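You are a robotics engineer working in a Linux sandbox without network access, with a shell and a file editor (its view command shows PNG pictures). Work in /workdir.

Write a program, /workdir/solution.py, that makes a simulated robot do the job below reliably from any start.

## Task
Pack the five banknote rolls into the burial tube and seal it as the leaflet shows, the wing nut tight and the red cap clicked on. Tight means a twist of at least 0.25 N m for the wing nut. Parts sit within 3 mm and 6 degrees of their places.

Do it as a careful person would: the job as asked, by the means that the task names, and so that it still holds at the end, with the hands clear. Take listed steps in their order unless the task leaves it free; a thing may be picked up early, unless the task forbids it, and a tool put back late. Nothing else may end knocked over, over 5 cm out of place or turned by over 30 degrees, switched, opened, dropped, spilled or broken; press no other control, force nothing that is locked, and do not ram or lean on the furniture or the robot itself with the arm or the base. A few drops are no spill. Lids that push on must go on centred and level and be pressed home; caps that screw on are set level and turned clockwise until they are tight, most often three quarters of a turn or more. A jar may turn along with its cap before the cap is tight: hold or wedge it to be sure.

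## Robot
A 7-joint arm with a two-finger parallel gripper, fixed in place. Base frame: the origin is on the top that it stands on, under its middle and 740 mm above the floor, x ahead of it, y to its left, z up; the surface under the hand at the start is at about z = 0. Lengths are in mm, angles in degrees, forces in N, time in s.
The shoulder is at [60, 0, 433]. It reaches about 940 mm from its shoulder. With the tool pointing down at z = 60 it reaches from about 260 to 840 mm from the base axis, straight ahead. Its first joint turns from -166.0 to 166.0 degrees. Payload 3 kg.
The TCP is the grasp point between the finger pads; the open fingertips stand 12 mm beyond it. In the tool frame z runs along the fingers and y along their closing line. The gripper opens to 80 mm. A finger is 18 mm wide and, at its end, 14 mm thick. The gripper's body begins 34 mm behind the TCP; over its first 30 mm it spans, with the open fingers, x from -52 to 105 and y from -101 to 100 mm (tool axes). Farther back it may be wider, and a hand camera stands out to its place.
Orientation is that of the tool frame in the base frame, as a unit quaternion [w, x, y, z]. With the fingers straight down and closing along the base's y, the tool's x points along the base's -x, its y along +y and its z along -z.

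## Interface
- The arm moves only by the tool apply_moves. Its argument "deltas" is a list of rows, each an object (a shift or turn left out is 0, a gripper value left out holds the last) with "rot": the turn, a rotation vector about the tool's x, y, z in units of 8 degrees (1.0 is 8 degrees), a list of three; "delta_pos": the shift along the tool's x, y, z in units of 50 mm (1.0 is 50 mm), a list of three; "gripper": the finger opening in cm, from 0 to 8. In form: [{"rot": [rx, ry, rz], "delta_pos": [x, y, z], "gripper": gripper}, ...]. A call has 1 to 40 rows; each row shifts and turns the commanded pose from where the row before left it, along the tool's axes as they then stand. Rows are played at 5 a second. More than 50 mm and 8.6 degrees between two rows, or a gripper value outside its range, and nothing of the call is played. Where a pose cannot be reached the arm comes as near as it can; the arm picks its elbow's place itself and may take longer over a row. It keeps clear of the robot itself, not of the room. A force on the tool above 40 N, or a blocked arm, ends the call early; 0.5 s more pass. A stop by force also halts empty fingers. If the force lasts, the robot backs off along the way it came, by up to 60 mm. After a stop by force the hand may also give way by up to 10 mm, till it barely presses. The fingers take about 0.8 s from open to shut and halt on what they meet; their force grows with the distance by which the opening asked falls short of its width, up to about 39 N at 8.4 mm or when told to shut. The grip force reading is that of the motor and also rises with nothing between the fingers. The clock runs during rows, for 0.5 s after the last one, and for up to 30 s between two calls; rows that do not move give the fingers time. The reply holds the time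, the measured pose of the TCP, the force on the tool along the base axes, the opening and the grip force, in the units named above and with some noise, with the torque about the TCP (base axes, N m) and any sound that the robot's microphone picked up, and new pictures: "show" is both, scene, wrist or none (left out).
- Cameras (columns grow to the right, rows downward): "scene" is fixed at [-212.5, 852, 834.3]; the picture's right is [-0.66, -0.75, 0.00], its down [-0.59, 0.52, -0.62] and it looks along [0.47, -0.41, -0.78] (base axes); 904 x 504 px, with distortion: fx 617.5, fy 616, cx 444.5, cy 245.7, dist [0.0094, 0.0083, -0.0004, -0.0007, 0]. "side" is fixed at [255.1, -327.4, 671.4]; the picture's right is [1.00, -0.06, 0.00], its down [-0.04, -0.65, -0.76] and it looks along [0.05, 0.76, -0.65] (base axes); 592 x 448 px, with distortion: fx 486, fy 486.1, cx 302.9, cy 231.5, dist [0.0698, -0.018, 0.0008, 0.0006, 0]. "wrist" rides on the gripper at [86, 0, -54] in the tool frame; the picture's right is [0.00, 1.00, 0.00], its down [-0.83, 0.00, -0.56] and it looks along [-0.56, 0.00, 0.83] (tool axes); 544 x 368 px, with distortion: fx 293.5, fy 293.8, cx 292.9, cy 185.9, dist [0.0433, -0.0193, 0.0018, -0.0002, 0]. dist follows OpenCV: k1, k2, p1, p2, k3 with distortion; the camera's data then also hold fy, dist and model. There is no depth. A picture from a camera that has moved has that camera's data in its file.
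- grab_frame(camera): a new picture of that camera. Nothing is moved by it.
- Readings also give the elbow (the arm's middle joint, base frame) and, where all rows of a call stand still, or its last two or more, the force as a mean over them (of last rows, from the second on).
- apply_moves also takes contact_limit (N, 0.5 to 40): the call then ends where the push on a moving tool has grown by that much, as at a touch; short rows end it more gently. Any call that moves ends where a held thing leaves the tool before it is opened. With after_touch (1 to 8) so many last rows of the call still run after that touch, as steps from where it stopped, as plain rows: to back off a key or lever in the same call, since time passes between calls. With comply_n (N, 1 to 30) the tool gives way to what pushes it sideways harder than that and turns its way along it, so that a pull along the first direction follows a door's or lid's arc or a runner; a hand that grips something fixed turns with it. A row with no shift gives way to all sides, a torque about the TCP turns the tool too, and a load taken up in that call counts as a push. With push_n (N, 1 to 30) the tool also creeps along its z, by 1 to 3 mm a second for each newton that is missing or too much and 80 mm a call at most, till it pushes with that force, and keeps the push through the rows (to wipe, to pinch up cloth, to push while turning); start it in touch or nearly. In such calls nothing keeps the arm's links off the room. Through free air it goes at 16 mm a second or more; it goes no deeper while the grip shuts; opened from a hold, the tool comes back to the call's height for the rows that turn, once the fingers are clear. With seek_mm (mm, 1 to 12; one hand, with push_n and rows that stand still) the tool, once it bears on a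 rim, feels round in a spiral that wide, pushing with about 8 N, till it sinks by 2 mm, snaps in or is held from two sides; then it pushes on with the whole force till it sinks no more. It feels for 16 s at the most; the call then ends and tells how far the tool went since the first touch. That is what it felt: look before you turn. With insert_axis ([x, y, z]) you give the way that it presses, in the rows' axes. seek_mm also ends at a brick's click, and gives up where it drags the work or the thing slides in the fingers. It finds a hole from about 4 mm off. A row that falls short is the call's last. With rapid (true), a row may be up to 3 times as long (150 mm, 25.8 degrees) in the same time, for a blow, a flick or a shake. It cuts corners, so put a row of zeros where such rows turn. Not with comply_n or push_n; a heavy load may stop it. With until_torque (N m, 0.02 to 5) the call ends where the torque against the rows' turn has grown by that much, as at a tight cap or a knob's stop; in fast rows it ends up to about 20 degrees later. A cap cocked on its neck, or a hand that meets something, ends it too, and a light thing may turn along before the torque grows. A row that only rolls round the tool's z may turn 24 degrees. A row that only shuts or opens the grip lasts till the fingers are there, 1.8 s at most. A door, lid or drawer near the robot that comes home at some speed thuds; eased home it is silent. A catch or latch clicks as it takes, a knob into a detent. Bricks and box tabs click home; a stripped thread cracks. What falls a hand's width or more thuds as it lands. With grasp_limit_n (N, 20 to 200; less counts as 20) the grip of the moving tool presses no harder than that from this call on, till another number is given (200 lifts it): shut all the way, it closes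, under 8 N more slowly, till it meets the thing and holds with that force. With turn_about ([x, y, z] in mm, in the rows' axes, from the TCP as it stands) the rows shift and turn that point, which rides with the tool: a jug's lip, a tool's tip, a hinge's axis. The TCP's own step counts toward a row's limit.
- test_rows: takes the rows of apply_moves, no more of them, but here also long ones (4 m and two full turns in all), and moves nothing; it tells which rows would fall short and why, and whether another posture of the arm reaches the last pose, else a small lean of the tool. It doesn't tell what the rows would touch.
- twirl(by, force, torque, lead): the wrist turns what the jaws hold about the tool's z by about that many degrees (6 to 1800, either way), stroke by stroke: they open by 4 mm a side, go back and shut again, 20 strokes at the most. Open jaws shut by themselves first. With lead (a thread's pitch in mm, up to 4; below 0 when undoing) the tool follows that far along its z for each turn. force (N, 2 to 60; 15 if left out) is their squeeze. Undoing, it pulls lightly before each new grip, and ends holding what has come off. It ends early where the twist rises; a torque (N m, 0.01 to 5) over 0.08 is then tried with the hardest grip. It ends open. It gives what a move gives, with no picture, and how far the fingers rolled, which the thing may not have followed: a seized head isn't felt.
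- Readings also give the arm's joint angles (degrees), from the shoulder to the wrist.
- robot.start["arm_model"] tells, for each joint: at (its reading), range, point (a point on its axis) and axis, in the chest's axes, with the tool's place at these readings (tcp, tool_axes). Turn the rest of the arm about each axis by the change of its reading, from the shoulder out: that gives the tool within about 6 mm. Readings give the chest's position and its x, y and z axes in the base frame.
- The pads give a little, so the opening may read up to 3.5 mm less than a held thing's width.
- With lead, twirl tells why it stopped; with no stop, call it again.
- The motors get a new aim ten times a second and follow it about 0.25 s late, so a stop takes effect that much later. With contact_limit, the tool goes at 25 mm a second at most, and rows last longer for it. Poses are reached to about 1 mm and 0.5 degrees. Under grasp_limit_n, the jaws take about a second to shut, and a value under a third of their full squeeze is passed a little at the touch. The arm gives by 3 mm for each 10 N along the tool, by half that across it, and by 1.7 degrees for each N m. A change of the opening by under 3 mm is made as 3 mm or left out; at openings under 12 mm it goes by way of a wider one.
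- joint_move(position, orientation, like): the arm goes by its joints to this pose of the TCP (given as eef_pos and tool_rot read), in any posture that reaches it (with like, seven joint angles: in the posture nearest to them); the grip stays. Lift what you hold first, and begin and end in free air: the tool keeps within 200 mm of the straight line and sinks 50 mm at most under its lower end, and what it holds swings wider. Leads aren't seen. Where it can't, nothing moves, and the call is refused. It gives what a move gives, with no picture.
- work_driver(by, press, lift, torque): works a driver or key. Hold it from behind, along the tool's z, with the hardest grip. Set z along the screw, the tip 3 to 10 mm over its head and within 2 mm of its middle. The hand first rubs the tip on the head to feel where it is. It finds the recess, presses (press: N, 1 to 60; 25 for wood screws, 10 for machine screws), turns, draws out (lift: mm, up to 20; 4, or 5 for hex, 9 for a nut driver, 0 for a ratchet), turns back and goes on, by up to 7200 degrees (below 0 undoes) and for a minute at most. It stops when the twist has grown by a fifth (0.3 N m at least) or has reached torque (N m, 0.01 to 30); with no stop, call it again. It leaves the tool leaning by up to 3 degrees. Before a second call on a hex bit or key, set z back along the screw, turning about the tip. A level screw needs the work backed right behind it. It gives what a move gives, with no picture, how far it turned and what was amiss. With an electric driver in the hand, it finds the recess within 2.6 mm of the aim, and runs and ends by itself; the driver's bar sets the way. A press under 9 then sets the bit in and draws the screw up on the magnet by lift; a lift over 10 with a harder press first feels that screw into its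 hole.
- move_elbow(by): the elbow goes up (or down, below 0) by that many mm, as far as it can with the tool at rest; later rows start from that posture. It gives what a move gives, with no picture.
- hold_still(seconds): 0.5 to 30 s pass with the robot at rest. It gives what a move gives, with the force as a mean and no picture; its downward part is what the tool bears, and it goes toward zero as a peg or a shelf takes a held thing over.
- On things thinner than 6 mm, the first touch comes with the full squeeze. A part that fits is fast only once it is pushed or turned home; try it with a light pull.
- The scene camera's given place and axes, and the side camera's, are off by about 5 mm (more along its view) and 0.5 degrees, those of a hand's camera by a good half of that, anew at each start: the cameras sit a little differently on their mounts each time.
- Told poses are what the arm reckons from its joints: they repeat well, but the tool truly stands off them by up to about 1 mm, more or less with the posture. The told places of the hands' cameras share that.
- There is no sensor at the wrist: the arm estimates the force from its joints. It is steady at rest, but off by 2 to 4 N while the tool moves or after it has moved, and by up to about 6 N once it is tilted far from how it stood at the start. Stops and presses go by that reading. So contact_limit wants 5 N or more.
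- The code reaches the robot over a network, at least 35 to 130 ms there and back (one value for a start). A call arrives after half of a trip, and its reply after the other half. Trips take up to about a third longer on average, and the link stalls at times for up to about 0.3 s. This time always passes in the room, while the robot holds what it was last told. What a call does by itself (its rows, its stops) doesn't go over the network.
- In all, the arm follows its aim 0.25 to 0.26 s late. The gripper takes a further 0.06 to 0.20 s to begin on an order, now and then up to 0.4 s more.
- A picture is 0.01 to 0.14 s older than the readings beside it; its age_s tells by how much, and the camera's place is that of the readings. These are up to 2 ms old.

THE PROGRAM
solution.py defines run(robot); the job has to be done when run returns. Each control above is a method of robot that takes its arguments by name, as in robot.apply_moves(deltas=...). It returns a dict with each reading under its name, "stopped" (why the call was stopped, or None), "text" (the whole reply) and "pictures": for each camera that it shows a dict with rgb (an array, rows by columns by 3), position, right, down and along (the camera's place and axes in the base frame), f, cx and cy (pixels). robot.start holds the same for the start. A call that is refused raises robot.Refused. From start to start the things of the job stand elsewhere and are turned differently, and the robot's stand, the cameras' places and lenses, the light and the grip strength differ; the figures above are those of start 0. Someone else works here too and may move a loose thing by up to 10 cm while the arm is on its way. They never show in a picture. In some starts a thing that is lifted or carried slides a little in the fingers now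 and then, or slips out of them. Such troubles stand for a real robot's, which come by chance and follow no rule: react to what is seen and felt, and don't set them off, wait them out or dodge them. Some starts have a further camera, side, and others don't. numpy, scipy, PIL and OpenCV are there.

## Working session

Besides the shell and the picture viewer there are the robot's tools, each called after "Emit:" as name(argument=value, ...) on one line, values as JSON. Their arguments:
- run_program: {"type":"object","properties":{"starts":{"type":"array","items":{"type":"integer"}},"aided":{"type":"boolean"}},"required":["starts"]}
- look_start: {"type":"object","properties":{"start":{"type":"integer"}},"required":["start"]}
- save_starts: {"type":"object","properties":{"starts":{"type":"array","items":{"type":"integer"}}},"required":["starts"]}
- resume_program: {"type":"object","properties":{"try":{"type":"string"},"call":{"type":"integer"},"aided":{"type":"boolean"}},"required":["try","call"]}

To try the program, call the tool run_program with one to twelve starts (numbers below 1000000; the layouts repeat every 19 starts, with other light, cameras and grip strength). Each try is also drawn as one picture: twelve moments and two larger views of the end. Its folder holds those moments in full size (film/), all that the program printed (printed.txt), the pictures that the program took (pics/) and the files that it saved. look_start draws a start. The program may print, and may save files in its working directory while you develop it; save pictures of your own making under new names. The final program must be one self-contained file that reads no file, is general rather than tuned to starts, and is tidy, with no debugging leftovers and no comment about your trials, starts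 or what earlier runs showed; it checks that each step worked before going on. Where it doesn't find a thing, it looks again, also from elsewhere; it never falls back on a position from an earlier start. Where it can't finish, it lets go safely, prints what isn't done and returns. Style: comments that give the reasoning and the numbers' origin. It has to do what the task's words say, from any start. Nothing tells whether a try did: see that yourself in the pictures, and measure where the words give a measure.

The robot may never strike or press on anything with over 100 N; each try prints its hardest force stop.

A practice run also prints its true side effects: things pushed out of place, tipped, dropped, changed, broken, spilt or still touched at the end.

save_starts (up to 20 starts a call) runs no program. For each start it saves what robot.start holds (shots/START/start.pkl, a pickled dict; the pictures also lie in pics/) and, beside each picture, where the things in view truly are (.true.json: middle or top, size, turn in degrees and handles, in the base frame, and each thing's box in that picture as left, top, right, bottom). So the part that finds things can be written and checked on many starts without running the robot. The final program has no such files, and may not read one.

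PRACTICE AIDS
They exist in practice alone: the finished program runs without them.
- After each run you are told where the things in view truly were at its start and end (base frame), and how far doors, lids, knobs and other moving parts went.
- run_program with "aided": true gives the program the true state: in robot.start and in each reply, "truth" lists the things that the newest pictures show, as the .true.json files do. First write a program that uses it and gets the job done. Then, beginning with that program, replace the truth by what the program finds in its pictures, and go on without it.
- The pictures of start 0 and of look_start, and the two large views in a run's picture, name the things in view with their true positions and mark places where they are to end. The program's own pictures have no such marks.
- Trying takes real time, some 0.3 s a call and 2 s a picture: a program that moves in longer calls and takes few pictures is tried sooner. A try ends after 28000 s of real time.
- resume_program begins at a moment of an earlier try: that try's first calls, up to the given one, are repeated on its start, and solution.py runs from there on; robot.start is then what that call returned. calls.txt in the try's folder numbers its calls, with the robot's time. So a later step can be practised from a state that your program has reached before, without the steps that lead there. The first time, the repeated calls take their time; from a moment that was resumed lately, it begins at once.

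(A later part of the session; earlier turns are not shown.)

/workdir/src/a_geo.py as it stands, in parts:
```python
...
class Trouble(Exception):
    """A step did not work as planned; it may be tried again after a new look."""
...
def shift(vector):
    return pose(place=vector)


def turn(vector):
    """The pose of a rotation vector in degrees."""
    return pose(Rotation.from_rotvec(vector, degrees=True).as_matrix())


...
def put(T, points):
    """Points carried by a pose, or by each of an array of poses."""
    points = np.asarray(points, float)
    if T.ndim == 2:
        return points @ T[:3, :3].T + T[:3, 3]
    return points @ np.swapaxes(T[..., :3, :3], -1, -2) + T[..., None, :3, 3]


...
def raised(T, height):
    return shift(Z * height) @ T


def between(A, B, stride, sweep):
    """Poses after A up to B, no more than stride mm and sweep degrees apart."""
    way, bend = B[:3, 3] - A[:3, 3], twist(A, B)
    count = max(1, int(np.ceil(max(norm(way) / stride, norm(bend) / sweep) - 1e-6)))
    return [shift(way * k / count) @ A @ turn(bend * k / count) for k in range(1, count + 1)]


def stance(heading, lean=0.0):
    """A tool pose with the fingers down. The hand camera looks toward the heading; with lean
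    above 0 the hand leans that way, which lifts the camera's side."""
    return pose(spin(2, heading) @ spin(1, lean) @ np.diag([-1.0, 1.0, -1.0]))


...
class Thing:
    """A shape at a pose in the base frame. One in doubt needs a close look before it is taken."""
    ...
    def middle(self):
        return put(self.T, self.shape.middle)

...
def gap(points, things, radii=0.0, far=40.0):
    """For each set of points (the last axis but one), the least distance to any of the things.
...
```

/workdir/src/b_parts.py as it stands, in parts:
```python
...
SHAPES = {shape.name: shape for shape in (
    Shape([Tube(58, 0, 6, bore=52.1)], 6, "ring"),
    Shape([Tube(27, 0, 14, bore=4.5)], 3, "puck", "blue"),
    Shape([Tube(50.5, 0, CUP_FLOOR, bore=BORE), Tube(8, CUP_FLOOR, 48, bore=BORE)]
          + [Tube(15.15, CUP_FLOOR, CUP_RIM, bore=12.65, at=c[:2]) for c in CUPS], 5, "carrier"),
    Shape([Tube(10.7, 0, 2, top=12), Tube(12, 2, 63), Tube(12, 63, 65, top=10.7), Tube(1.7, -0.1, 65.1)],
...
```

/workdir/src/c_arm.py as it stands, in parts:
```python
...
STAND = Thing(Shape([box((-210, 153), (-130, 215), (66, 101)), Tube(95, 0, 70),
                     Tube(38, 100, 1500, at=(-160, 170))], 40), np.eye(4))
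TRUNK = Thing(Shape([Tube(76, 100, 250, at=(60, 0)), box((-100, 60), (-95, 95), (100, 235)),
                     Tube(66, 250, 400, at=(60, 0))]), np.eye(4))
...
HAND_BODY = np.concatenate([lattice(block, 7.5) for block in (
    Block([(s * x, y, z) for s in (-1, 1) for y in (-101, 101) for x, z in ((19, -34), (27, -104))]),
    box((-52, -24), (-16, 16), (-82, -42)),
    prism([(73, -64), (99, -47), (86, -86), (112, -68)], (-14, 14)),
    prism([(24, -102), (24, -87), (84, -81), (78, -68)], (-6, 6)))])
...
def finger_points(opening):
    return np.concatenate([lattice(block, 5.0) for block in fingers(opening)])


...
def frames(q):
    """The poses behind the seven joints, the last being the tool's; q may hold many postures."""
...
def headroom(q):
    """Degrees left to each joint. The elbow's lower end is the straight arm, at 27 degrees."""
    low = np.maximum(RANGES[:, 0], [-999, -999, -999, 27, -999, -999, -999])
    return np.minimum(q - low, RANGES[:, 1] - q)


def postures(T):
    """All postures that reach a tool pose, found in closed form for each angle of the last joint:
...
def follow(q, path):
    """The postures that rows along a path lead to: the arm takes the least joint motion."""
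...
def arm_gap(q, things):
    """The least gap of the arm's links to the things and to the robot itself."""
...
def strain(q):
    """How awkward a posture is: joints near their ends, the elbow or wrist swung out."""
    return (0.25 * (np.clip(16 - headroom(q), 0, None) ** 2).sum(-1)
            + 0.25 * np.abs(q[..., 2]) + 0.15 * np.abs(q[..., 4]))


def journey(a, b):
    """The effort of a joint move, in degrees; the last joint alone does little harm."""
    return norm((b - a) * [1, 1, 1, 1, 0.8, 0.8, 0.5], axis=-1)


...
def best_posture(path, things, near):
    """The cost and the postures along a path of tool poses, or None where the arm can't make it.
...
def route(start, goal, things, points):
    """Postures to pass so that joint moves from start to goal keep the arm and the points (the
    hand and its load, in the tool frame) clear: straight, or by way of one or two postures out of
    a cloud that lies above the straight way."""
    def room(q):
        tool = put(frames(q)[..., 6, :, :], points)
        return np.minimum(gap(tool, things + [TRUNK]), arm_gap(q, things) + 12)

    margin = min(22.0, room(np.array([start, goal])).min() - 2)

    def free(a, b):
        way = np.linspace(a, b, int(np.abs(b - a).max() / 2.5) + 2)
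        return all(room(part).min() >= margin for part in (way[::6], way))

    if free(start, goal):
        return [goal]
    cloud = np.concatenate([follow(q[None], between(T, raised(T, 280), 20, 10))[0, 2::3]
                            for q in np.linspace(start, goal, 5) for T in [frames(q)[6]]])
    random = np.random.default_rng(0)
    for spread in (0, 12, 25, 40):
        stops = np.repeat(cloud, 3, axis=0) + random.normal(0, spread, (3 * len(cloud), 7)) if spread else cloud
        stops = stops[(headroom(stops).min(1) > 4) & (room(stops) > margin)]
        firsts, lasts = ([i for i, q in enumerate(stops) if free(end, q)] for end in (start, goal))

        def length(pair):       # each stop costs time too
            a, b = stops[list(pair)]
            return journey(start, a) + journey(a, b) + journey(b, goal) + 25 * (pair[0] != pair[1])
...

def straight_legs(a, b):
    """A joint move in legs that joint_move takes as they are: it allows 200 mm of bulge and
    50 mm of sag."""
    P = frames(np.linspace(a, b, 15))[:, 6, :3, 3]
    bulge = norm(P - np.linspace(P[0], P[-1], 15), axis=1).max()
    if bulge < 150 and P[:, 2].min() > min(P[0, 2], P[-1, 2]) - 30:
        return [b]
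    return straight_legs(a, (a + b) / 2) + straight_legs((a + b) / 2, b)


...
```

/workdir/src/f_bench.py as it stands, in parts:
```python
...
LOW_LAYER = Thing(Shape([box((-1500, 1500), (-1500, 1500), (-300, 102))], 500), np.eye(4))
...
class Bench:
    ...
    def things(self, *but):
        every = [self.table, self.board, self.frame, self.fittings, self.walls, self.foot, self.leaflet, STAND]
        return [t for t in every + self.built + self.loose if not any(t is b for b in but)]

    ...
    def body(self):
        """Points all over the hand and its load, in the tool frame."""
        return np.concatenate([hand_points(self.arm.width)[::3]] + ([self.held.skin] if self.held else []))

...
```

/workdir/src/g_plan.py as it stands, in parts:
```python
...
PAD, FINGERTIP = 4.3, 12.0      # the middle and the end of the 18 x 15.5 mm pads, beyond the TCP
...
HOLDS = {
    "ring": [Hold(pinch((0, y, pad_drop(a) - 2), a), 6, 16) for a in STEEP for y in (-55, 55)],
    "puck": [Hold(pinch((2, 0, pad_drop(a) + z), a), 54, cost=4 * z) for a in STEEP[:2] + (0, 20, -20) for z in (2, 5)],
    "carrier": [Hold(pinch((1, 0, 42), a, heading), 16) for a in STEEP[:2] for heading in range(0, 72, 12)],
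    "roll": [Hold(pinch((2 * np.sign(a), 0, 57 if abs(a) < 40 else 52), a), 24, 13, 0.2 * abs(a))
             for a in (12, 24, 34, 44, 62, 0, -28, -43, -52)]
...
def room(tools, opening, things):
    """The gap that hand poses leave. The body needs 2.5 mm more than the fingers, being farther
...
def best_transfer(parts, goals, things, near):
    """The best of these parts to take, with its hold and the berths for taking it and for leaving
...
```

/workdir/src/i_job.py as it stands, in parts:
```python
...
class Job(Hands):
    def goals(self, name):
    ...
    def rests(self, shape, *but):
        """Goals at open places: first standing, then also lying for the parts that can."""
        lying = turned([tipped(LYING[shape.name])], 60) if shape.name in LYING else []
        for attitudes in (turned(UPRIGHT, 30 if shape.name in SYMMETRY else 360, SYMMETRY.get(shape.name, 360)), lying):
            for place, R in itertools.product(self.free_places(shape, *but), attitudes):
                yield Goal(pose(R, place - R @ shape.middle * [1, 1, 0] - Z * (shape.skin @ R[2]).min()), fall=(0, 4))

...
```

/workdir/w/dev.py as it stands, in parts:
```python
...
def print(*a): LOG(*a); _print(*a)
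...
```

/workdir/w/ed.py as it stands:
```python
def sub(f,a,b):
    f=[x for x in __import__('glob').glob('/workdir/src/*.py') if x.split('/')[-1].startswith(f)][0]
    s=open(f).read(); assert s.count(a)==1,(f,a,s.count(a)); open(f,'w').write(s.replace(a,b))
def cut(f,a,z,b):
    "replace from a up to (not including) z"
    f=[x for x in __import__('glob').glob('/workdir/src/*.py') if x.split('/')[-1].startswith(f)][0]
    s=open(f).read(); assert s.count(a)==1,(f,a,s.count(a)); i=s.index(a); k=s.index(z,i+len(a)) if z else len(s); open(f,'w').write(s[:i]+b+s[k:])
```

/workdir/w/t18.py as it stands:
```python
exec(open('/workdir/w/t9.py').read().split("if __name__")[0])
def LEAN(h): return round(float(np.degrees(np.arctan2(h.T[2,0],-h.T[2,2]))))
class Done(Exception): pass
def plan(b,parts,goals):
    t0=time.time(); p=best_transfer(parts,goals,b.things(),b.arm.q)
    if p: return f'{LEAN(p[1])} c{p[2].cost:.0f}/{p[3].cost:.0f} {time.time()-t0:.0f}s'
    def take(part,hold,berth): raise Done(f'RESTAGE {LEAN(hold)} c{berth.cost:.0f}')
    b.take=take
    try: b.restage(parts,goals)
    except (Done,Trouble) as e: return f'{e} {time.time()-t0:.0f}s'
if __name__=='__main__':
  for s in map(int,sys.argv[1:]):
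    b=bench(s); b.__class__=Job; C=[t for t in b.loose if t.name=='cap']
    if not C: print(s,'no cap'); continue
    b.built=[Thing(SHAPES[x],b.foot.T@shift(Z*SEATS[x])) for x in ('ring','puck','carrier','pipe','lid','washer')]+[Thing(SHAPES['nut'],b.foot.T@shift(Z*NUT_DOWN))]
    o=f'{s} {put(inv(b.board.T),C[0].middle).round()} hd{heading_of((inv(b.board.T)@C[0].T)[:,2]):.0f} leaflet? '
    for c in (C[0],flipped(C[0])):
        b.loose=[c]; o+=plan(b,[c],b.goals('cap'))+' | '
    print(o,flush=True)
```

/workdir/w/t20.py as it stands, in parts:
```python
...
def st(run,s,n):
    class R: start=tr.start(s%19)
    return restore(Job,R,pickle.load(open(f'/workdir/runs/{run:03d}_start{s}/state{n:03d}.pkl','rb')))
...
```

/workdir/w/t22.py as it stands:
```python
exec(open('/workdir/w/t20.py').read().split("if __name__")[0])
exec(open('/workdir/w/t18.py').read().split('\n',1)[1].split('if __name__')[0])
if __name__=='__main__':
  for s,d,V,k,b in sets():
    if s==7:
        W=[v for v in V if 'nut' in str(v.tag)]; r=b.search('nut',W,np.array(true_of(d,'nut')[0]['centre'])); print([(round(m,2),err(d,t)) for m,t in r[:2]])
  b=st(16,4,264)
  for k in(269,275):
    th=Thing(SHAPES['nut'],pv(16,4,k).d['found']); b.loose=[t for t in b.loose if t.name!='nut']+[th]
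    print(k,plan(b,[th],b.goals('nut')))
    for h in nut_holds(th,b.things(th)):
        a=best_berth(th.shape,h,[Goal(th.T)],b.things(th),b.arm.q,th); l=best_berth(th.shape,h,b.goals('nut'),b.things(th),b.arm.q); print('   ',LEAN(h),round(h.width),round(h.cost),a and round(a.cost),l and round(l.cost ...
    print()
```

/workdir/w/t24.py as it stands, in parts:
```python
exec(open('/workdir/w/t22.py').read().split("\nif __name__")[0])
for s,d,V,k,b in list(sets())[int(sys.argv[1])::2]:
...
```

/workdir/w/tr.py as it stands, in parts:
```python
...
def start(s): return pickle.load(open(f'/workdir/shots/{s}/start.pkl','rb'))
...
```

```bash
cd /workdir; grep -h -B3 -A3 "above 40\|force on the tool rose\|STOP.*40" runs/017_start22/log.txt | cut -c1-220 | head -20; echo ---20; tail -n +1 runs/017_start20/log.txt | head -16 | cut -c1-200; echo ---21; grep -A8 "== ring" runs/017_start21/log.txt | cut -c1-200; echo ---32; grep -A18 "== pipe" runs/017_start32/log.txt | cut -c1-200; echo ---24; grep -B8 -A12 "thud" runs/017_start24/log.txt | cut -c1-200;  echo ---30; grep -B6 -A10 "thud" runs/017_start30/log.txt | cut -c1-200
```

```text
#38 98s relocated puck d[-0.   0.1  0. ] r[ 0. -0. -0.] E[-1.5  0.2  0. ] t0/0 merit=0.53 sights=1.0
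#41 102s gripped p[232.4  10.5  22. ] w52.7 g26.6 F[-0.7 -1.1  0.4] off[-0.2 -0.3 -0.1] 
#46 113s in hand puck d[-0.4  0.2  0.4] r[-0.1 -0.1 -0. ] E[-0.4  1.  -0.6] t0/0 merit=0.49
   #48 STOP apply_moves: stopped in row 6: the force on the tool passed its limit at 40 N (the readings are from after the stop); the commanded pose is now the measured one
#48 117s lowered p[ 370.  -260.1   22.2] w52.7 g26.6 F[-0.4 -0.7  0.4] off[ 0.4 -0.8  0.6] lift=0.0
#50 120s plan puck p[ 369.2 -259.4  148.8] w62.6 g0.0 F[-0.8 -0.7  0.8] take=13.8 leave=38.53 lean=38 w=54.0
#53 129s relocated puck d[ 0.1 -0.5  0. ] r[0. 0. 0.] E[-0.5  0.4 -0.1] t0/0 merit=0.52 sights=1.0
---20
#16 24s plan ring p[ 206.1 -286.7  261.9] w80.0 g0.1 F[-1.2  0.6  1. ] take=19.12 leave=39.8 lean=38 w=6.0
#18 56s relocated ring d[0.5 0.4 0. ] r[ 0.  0. -0.] E[ 0.6 -0.   0. ] t0/0 merit=0.46 sights=0.87
#20 58s relocated ring d[-0.   0.2  0. ] r[-0. -0. -0.] E[0.6 0.2 0. ] t0/0 merit=0.42 sights=0.76
#23 62s gripped p[ 319.  -152.8   27.1] w4.8 g37.4 F[-0.1  1.4  0.3] off[-0.2  0.2  0.1] 
#26 67s in hand ring d[ 1.6 -1.4  0.1] r[-0.3  0.8 -0. ] E[ 1.2 -1.   0.6] t1/0 merit=0.43
#26 67s stack None d[ 0.1 -0.2  0.1] r[ 0.  -0.1  0. ] 
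#28 69s in hand ring d[0.  0.2 0.3] r[0.7 0.1 0. ] E[ 1.  -1.2  0.4] t1/1 merit=0.42
#28 69s stack None d[ 0.4  0.1 -0. ] r[-0.   0.2 -0. ] 
Trouble with the ring: there is no room for the hand with the ring.
#34 78s in hand ring d[ 0.1 -0.3 -0.3] r[-0.2  0.7 -0. ] E[-0.9 -1.5  0.1] t1/1 merit=0.51
#36 82s lowered p[ -59.8 -430.2   24.1] w4.8 g36.9 F[ 0.6 -0.9  0.6] off[ 0.8 -0.5  2.6] lift=2.5
#40 87s examined ring d[ 0.  -0.4  0.2] r[ -0.   -0.  120.4] E[-0.5 -0.7  0. ] t0/0 merit=0.55
#42 91s examined ring d[ 0.2 -0.3  0.2] r[  0.  -0. 120.] E[-0.3 -0.6  0. ] t0/0 merit=0.58
Trouble with the ring: the hand finds no way to take the ring.
#46 97s examined ring d[-0.3  0.3  0. ] r[-0. -0.  0.] E[-0.6 -0.3  0. ] t0/0 merit=0.54
#48 100s examined ring d[-0.2  0.  -0. ] r[-0. -0.  0.] E[-0.4 -0.6  0. ] t0/0 merit=0.58
---21
== ring at call 33
#33 83s restage p[341.2   4.1 240.9] w79.8 g0.1 F[-0.1  2.2 -2.6] place=[ 287.7 -360.3    7.8] lean=-20 w=54.0
Trouble with the puck: no clear way for the arm.
#39 103s examined puck d[-0.   0.5  0. ] r[-0. -0.  0.] E[-0.4  0.3  0. ] t0/0 merit=0.51
Trouble with the puck: no clear way for the arm.
#43 107s examined puck d[-0.   0.5 -0. ] r[-0.  -0.  -0.1] E[-0.4  0.3  0. ] t0/0 merit=0.52
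Trouble with the puck: no clear way for the arm.
#47 112s examined puck d[ 0.   0.5 -0. ] r[-0.  -0.  -0.2] E[-0.3  0.3  0. ] t0/0 merit=0.52
Trouble with the puck: no clear way for the arm.
---32
== pipe at call 235
#235 452s plan lid p[ 381.5 -159.4  321.2] w80.1 g0.1 F[ 1.  -0.5 -2.1] take=9.85 leave=8.41 lean=43 w=41.0
#237 457s relocated lid d[0.4 0.1 0. ] r[ 0. -0.  0.] E[ 0.3 -0.6 -0.2] t0/0 merit=0.51 sights=1.0
#239 459s relocated lid d[ 0.1 -0.   0. ] r[-0. -0. -0.] E[ 0.4 -0.6 -0.2] t0/0 merit=0.43 sights=0.91
#242 463s gripped p[ 242.  -378.9   41. ] w43.5 g38.1 F[ 1.5 -1.  -0.9] off[-0.3  0.2  0. ] 
#245 468s in hand lid d[-0.4  0.1  0.8] r[-0.2  0.2  0. ] E[0.4 0.3 0.4] t0/0 merit=0.33
#245 468s stack None d[-0.9  0.7 -0.7] r[ 0.1 -0.  -0.2] 
#247 470s in hand lid d[ 0.1 -0.2 -0. ] r[-0.3 -0.8 -0. ] E[0.4 0.1 0.8] t1/0 merit=0.25
#247 470s stack None d[-0.3  0.2 -0. ] r[ 0. -0.  0.] 
   #249 STOP apply_moves: stopped in row 19: the force on the tool changed by as much as was asked; the commanded pose now lies on the row's line, as far along as the tool got
#249 476s lowered p[ 351.7 -201.7  157.3] w43.5 g37.8 F[ 3.3 -1.4 -1. ] off[-0.3 -0.4  1.3] lift=0.0
   #250 STOP apply_moves: stopped in row 7: the force on the tool changed by as much as was asked; the commanded pose now lies on the row's line, as far along as the tool got
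#250 478s pressed p[ 352.2 -201.3  156.9] w43.5 g38.0 F[ 2.6 -0.7  0.3] text=stopped in row 7: the force on the tool changed by as much as was asked; the commanded pose now lies on the row's line, as 
#253 481s stack None d[ 0.1  0.2 -0.1] r[-0.  -0.   0.2] 
#253 481s placed lid d[-0.  -0.5 -0. ] r[-0.7  0.2  0.1] E[ 0.1 -0.5 -0.4] t1/0 merit=0.35 sights=0.8 free=0.34 dz=0.15 tilt=1.47
#255 485s stack None d[-0.1  0.4  0.4] r[-0.1 -0.1  0. ] 
#255 485s placed lid d[0.  0.3 1. ] r[-0.8 -0.   0. ] E[0.1 0.2 0.7] t1/0 merit=0.33 sights=0.94 free=0.34 dz=0.22 tilt=1.06
#257 488s stack None d[-0.   0.3  0.1] r[-0. -0. -0.] 
#257 488s placed lid d[-0.1 -0.   0.8] r[-0.2  0.5 -0.1] E[-0.  -0.1  0.4] t1/0 merit=0.36 sights=0.95 free=0.36 dz=0.08 tilt=0.78
---24
#188 380s cups carrier d[ 0.2 -0.1  0. ] r[-0.   0.  -0.6] E[ 1.1 -0.6 -0.2] t0/0 
#191 385s stack None d[-0.5  0.   0.6] r[-0.1 -0.1 -0.1] 
#191 385s placed roll d[-1.6  1.2  0.4] r[-0.1 -0.3 -0.1] E[ 0.4 -1.  -0.2] t0/0 merit=0.49 sights=0.79 free=0.43 dz=-1.37 tilt=3.21
== roll at call 191
#191 385s restage p[ 230.  -280.3  267.8] w80.0 g0.1 F[-3.5 -1.2 -1.5] place=[  -1.4 -425.5   19.8] lean=90 w=24.0
#194 394s relocated roll d[ 0.8 -1.2  0. ] r[ 0.  -0.   0.2] E[ 0.3  1.4 -0.1] t90/90 merit=0.4 sights=1.0
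#196 396s relocated roll d[ 0.1 -0.   0. ] r[ 0. -0.  0.] E[ 0.3  1.4 -0.1] t90/90 merit=0.49 sights=1.0
#199 401s gripped p[ 602.7 -131.4   16.4] w22.9 g22.1 F[-1.5 -2.1  0.5] off[0.4 0.3 0.2] 
   #202 SOUND ['heard: thud']
   #202 STOP joint_move: the held thing left the tool; the commanded pose is now the measured one
Trouble with the roll: the arm was stopped on its way (the held thing left the tool; the commanded pose is now the measured one).
#207 415s examined roll d[138.8 101.6  18.3] r[-88.2  52.1 -90.6] E[-75.3   2.4  18.4] t4/90 merit=0.0
#221 440s examined roll d[0. 0. 0.] r[0. 0. 0.] E[ 0.9 -0.1 -0.1] t90/90 merit=0.43
#221 440s ends roll d[0. 0. 0.] r[0. 0. 0.] E[ 0.9 -0.1 -0.1] t90/90 clear=0.5942718386650085
#223 442s examined roll d[0. 0. 0.] r[0. 0. 0.] E[ 0.8 -0.  -0.1] t90/90 merit=0.45
#223 442s ends roll d[0. 0. 0.] r[0. 0. 0.] E[ 0.8 -0.  -0.1] t90/90 clear=1.2057114839553833
Trouble with the roll: the hand finds no way to take the roll.
#227 448s examined roll d[-0.6 -0.4  0. ] r[161.7  79.   -0.2] E[ 0.2 -0.4 -0.1] t90/90 merit=0.44
#227 448s ends roll d[0. 0. 0.] r[0. 0. 0.] E[ 0.2 -0.4 -0.1] t90/90 clear=0.6474317908287048
#229 451s examined roll d[-0.4 -0.2  0. ] r[161.5  79.4  -0. ] E[ 0.4 -0.2 -0.1] t90/90 merit=0.44
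#229 451s ends roll d[0. 0. 0.] r[0. 0. 0.] E[ 0.4 -0.2 -0.1] t90/90 clear=1.2297165393829346
---30
#140 271s examined roll d[-0.  -0.6 -0. ] r[ 0.7 -0.  -1.1] E[-0.5  0.1 -0.1] t90/90 merit=0.38
#140 271s ends roll d[0. 0. 0.] r[0. 0. 0.] E[-0.5  0.1 -0.1] t90/90 clear=0.37096893787384033
#140 271s plan roll p[510.7 290.2 147.4] w80.0 g0.1 F[-1.5  1.9  1.3] take=33.19 leave=25.11 lean=62 w=24.0
#143 282s relocated roll d[ 0.1 -1.1  0. ] r[-0.  -0.  -0.1] E[ 0.1 -0.4 -0.1] t90/90 merit=0.49 sights=0.96
#145 284s relocated roll d[ 0.  -0.1  0. ] r[ 0. -0.  0.] E[ 0.1 -0.5 -0.1] t90/90 merit=0.48 sights=1.0
#148 289s gripped p[245.2 416.2  17.9] w22.8 g24.5 F[-2.6  1.6  2.4] off[0.1 0.2 0.2] 
   #151 SOUND ['heard: thud']
   #151 STOP joint_move: the held thing left the tool; the commanded pose is now the measured one
Trouble with the roll: the arm was stopped on its way (the held thing left the tool; the commanded pose is now the measured one).
#155 299s examined roll d[-0.5  0.1 -0. ] r[  -1.4 -180.    -0.4] E[-1.   0.1 -0.1] t90/90 merit=0.38
#155 299s ends roll d[0. 0. 0.] r[0. 0. 0.] E[-1.   0.1 -0.1] t90/90 clear=0.22894033789634705
#158 309s examined roll d[-0.3  0.1  0. ] r[  1.4 180.   -0.3] E[-0.8  0.2 -0.1] t90/90 merit=0.43
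#158 309s ends roll d[0. 0. 0.] r[0. 0. 0.] E[-0.8  0.2 -0.1] t90/90 clear=0.3293176293373108
#160 314s examined roll d[27.2 55.1 -2.9] r[ 123.2  -54.4 -111.4] E[-0.2 -0.3 -0.1] t90/90 merit=0.47
#160 314s ends roll d[0. 0. 0.] r[0. 0. 0.] E[-0.2 -0.3 -0.1] t90/90 clear=0.2916194200515747
#162 317s examined roll d[26.3 52.8 -2.9] r[ 123.   -54.7 -111.7] E[-1.1 -2.6 -0.1] t90/90 merit=0.5
#162 317s ends roll d[0. 0. 0.] r[0. 0. 0.] E[-1.1 -2.6 -0.1] t90/90 clear=0.5668953061103821
```

```bash
cd /workdir && grep -h "gripped" -A1 runs/01[67]*/log.txt | grep -B1 "in hand" | paste - - - | sed -E 's/.* w([0-9.]+) g([0-9.]+).*in hand ([a-z]+).*/\3 \1 \2/' | sort | awk '{a[$1]=a[$1]" "$2} END{for(k in a) print k,a[k]}' | cut -c1-200; ls runs/017_start2[015]/state*; tail -22 runs/017_start25/log.txt | head -16 | cut -c1-180
cat > w/t25.py <<'E'
exec(open('/workdir/w/t22.py').read().split("\nif __name__")[0])
def last(run,s,k=-1):
    f=sorted(glob.glob(f'/workdir/runs/{run:03d}_start{s}/state*.pkl'))[k]; return st(run,s,int(f[-7:-4]))
def blame(tool,op,things):
    return [(t.name or [k for k,v in globals().items() if v is t.shape][:1],round(float(gap(put(tool,HAND_BODY),[t])),1),round(float(gap(put(tool,finger_points(op)),[t])),1)) for t in things if room(tool[None],op,[t])[0]<5]
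if __name__=='__main__':
  b=last(17,25); print([(t.name,t.middle.round()) for t in b.loose+b.built[-2:]])
  home=Thing(SHAPES["cap"], b.goals("cap")[0].T); tool=shift(put(home.T, Z * (home.shape.high[2] + FINGERTIP))) @ stance(0)
  print(tool[:3,3],[len(postures(tool@turn(Z*a))) for a in range(0,360,40)], [best_posture([tool@turn(Z*a),raised(tool@turn(Z*a),50)],b.things(),b.arm.q) is not None for a in range(0,360,40)])
  q=postures(tool); print(arm_gap(q,b.things()).max(), [(t.name,arm_gap(q,[t]).max().round()) for t in b.things()])
E
export OMP_NUM_THREADS=1 OPENBLAS_NUM_THREADS=1; python3 w/t25.py
```

```text
roll  22.8 22.8 22.9 22.9 22.9 22.9 23.0 23.0 23.0 23.0 23.0 23.0 23.0 23.0 23.0 23.0 23.0 23.0 23.0 23.0 23.0 23.0 23.0 23.0 23.0 23.0 23.0 23.0 23.0 23.0 23.0 23.0 23.1 23.1 23.1 23.1 23.1 23.1 23.1
pipe  3.8 3.8 3.8 3.9 3.9 4.0 4.2
cap  14.0 14.0 14.2 14.3 14.3 14.3 22.6
washer  28.3 28.6 29.0 29.0 29.1 29.2
puck  52.1 52.5 52.5 52.6 52.7 52.7 52.8 52.8 52.8 52.8 52.9 53.0 53.0 53.0 53.1 53.1
nut  18.0 47.5 48.3 48.4 48.5 48.6
lid  42.7 42.9 43.0 43.2 43.4 43.5 43.7
ring  4.8 4.9 4.9 4.9 4.9 4.9 5.0 5.0 5.0 5.0 5.1 5.1 5.1 5.2 5.3
carrier  14.4 14.5 14.5 14.6 15.0 15.0 15.0 15.0 15.1 15.1 15.3 15.4 15.4
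runs/017_start21/state033.pkl
runs/017_start25/state033.pkl
runs/017_start25/state052.pkl
runs/017_start25/state070.pkl
runs/017_start25/state096.pkl
runs/017_start25/state115.pkl
runs/017_start25/state134.pkl
runs/017_start25/state152.pkl
runs/017_start25/state172.pkl
runs/017_start25/state190.pkl
runs/017_start25/state208.pkl
runs/017_start25/state232.pkl
runs/017_start25/state254.pkl
runs/017_start25/state339.pkl
runs/017_start25/state365.pkl
#351 732s gripped p[ 318.7 -302.6   25.3] w14.0 g22.5 F[ 2.4  0.8 -0.1] off[-0.4  0.3  0.3] 
#356 740s in hand cap d[-2.6  0.1  0.7] r[ 0.2 -1.1 -0. ] E[-2.  -0.4  0.4] t1/0 merit=0.48
#356 740s stack None d[1.  0.  0.5] r[ 0.1  0.1 -0.1] 
#358 743s in hand cap d[-0.2  0.1  0.4] r[-0.4  0.1  0. ] E[-2.   0.2  0.6] t0/1 merit=0.52
#358 743s stack None d[ 1.  -0.1  0.5] r[ 0.   0.1 -0. ] 
   #360 STOP apply_moves: stopped in row 5: the force on the tool changed by as much as was asked; the commanded pose now lies on the row's line, as far along as the tool got
#360 746s lowered p[361.8  50.  210.6] w14.3 g22.2 F[ 2.3 -0.1  0.9] off[-0.3  0.   8.6] lift=0.0
   #361 STOP apply_moves: stopped in row 2: it sank and bears again, or is held from two sides; the commanded pose is now the measured one
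#361 751s felt p[358.8  49.9 202.9] w14.3 g22.2 F[ 1.9 -0.1  1.7] off[-3.3 -0.1  0.9] text=stopped in row 2: it sank and bears again, or is held from two sides; the commanded pose 
   #362 STOP apply_moves: stopped in row 2: the force on the tool changed by as much as was asked; the commanded pose now lies on the row's line, as far along as the tool got
#362 752s lowered p[358.9  50.  202.9] w14.3 g22.3 F[ 1.9 -0.7  1.5] off[0.1 0.1 0.9] lift=0.0
#365 756s stack None d[ 0.8 -0.4  0.9] r[0.1 0.1 0. ] 
#365 756s placed cap d[-1.3 -0.4  0.7] r[-0.   0.2  0. ] E[-0.9 -0.1 -0.3] t0/0 merit=0.47 sights=1.0 free=0.48 dz=0.3 tilt=2.85
== cap at call 365
Trouble with the cap: the hand cannot get over the rod.
Trouble with the cap: the hand cannot get over the rod.
[('nut', array([348.,  50., 175.])), ('cap', array([346.,  50., 197.]))]
[348.38  50.3  220.46] [72, 80, 56, 72, 58, 74, 72, 62, 58] [False, False, False, False, False, False, False, False, False]
40.0 [(None, np.float64(40.0)), (None, np.float64(40.0)), (None, np.float64(40.0)), (None, np.float64(40.0)), (None, np.float64(40.0)), (None, np.float64(40.0)), (None, np.float64(40.0)), (None, np.float64(40.0)), ('ring', np.float64(40.0)), ('puck', np.float64(40.0)), ('carrier', np.float64(40.0)), ('roll', np.float64(40.0)), ('roll', np.float64(40.0)), ('roll', np.float64(40.0)), ('roll', np.float64(40.0)), ('roll', np.float64(40.0)), ('pipe', np.float64(40.0)), ('lid', np.float64(40.0)), ('washer', np.float64(40.0)), ('nut', np.float64(40.0)), ('cap', np.float64(40.0))]
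```

```bash
cd /workdir && cat > w/t26.py <<'E'
exec(open('/workdir/w/t25.py').read().split("\nif __name__")[0])
b=last(17,25)
home=Thing(SHAPES["cap"], b.goals("cap")[0].T); tool=shift(put(home.T, Z * (home.shape.high[2] + FINGERTIP))) @ stance(0)
q=postures(tool); q=q[np.argsort(strain(q))][:3]; print(q); print(frames(q)[:,6,:3,3]); T=between(tool,raised(tool,50),20,10); print(T[-1]); tr_=follow(q,T); print(tr_[:,-1],frames(tr_[:,-1])[:,6,:3,3],arm_gap(tr_,b.things()))
print(best_posture([tool,raised(tool,50)],b.things(),b.arm.q), b.arm.q)
E
export OMP_NUM_THREADS=1 OPENBLAS_NUM_THREADS=1; python3 w/t26.py
```

```text
[[ 73.8  -69.85 -87.74 167.91 -83.42  70.79  61.  ]
 [-53.9  -67.82  87.34 167.96  82.56  68.88 -41.  ]
 [ 72.93 -58.98 -85.35 168.28 -78.57  60.62  59.5 ]]
[[348.38  50.3  220.46]
 [348.38  50.3  220.46]
 [348.38  50.3  220.46]]
[[ -1.     0.     0.   348.38]
 [  0.     1.     0.    50.3 ]
 [  0.     0.    -1.   270.46]
 [  0.     0.     0.     1.  ]]
[[ 70.49 -72.91 -75.89 167.86 -72.65  76.21  58.37]
 [-50.18 -71.13  75.36 167.98  71.78  74.54 -38.11]
 [ 67.47 -63.76 -72.73 168.51 -67.83  67.65  55.6 ]] [[348.38  50.3  270.46]
 [348.38  50.3  270.46]
 [348.38  50.3  270.46]] [[-21.06 -19.04 -14.28  -7.28]
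 [  7.09   1.41  -3.12  -6.38]
 [-19.84 -16.5  -10.58  -2.73]]
None [ 56.1  -0.3   0.3 146.8   0.   33.5  56.4]
```

```bash
cd /workdir && cat > w/t26.py <<'E'
exec(open('/workdir/w/t25.py').read().split("\nif __name__")[0])
b=last(17,25)
for x,y in((348,0),(348,50),(348,-50),(340,0),(335,0)):
    o=[]
    tool=shift([x,y,164.5+7.5])@HOLDS['nut'][0].T
    for yaw in range(0,360,20):
        s=tool@turn(Z*yaw); f=best_posture([s@turn(Z*a) for a in(240,120,0)]+[raised(s,50)],[b.table,STAND],b.arm.q)
        if f: o.append((round(f[0]),f[1][-1].round()))
    print(x,y,len(o),min(o,key=lambda a:a[0]) if o else None)
b=last(17,21); v=pv(17,21,33,'placed'); 
b.arm.q=min(postures(v.d['tool']),key=strain); b.arm.width=80; print(b.arm.q)
parts=[t for t in b.loose if t.name=='puck']
for rest in b.rests(parts[0].shape,*parts):
    p=best_transfer(parts,[rest],b.things(),b.arm.q)
    if p: break
print(LEAN(p[1]),p[2].cost,p[2].q,p[2].top[:3,3]); things=b.things()+[LOW_LAYER]; g=p[2].q
for q in (b.arm.q,g): print(gap(put(frames(q)[6],b.body()),things+[TRUNK]),arm_gap(q,things),arm_gap(q,b.things()))
t0=time.time()
try: print(route(b.arm.q,g,things,b.body()))
except Trouble as e: print(e)
print(time.time()-t0)
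E
export OMP_NUM_THREADS=1 OPENBLAS_NUM_THREADS=1; python3 w/t26.py
```

```text
348 0 1 (105, array([ -56.,  -48.,   76.,  170.,   68.,   51., -164.]))
348 50 2 (122, array([ -45.,  -43.,   73.,  170.,   64.,   46., -132.]))
348 -50 3 (101, array([ -68.,  -50.,   77.,  169.,   69.,   53., -135.]))
340 0 3 (117, array([ 120.,   78.,  -95.,  170.,   83.,   79., -170.]))
335 0 2 (136, array([ 120.,   89.,  -93.,  171.,   87.,   89., -131.]))
[ 15.04   2.63 -11.77 147.82  -3.41  72.74  -5.  ]
-20 95.59325211924605 [-14.24  25.56  26.06 151.66 150.1  -28.67  20.69] [240.17  -5.37 151.4 ]
30.923396640579313 40.0 40.0
35.046984631897374 40.0 40.0
no clear way for the arm
0.8100218772888184
```

```bash
cd /workdir && python3 - <<'E'
exec(open('/workdir/w/ed.py').read())
cut('c','''    random = np.random.default_rng(0)''','def straight_legs','''    random, trees = np.random.default_rng(0), ([[start]], [[goal]])

    def length(way):        # each stop costs time too
        return journey(np.array(way[:-1]), np.array(way[1:])).sum() + 25 * len(way)

    for spread in (0, 12, 25, 40, 60, 60):
        stops = np.repeat(cloud, 3, axis=0) + random.normal(0, spread, (3 * len(cloud), 7)) if spread else cloud
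        for tree, q in itertools.product(trees, stops[(headroom(stops).min(1) > 4) & (room(stops) > margin)]):
            nearest = min(tree, key=lambda branch: journey(branch[-1], q))
            tree += itertools.islice((branch + [q] for branch in (tree[0], nearest) if free(branch[-1], q)), 1)
        pairs = sorted(itertools.product(*trees), key=lambda pair: journey(pair[0][-1], pair[1][-1]))[:150]
        for out, back in sorted(pairs, key=lambda pair: length(pair[0] + pair[1][::-1])):
            if free(out[-1], back[-1]):
                return out[1:] + back[::-1][int(out[-1] is back[-1] or (out[-1] == back[-1]).all()):]
    raise Trouble("no clear way for the arm")


''')
sub('c','''straight, or by way of one or two postures out of
    a cloud that lies above the straight way."""''','''straight, or by way of postures out of a cloud
    that lies above the straight way. Branches grow through the cloud from both ends till they meet."""''')
sub('c','''[int(out[-1] is back[-1] or (out[-1] == back[-1]).all()):]''','''[np.array_equal(out[-1], back[-1]):]''')
E
sed -i 's/^for x,y in((348,0).*/for x,y in ():/' w/t26.py; export OMP_NUM_THREADS=1 OPENBLAS_NUM_THREADS=1; python3 w/t26.py; python3 -c "
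import sys; sys.path.insert(0,'w'); import tr
print([j['range'] for j in tr.start(0)['arm_model']['joints']] if 'joints' in tr.start(0)['arm_model'] else tr.start(0)['arm_model'])" | cut -c1-600
```

```text
[ 15.04   2.63 -11.77 147.82  -3.41  72.74  -5.  ]
-20 95.59325211924605 [-14.24  25.56  26.06 151.66 150.1  -28.67  20.69] [240.17  -5.37 151.4 ]
30.923396640579313 40.0 40.0
35.046984631897374 40.0 40.0
no clear way for the arm
2.4401967525482178
{'at': [57.71, -2.88, 2.19, 133.79, 0.13, 49.15, 59.88], 'range': [[-164.0, 164.0], [-99.0, 99.0], [-164.0, 164.0], [6.0, 174.0], [-164.0, 164.0], [-33.0, 179.0], [-209.0, 119.0]], 'point': [[60.0, 0.0, 0.0], [60.0, 0.0, 0.0], [51.5, -13.4, 315.6], [92.8, 57.9, 319.8], [265.8, 355.5, 130.7], [265.8, 355.5, 130.7], [310.0, 431.4, 23.6]], 'axis': [[0.0, 0.0, 1.0], [-0.8454, 0.5341, 0.0], [-0.0268, -0.0425, 0.9987], [-0.8651, 0.5015, -0.0019], [0.3801, 0.6532, -0.6549], [-0.8644, 0.5028, -0.0002], [-0.0003, -0.001, -1.0]], 'slides': [False, False, False, False, False, False, False], 'tcp': [310.0
```

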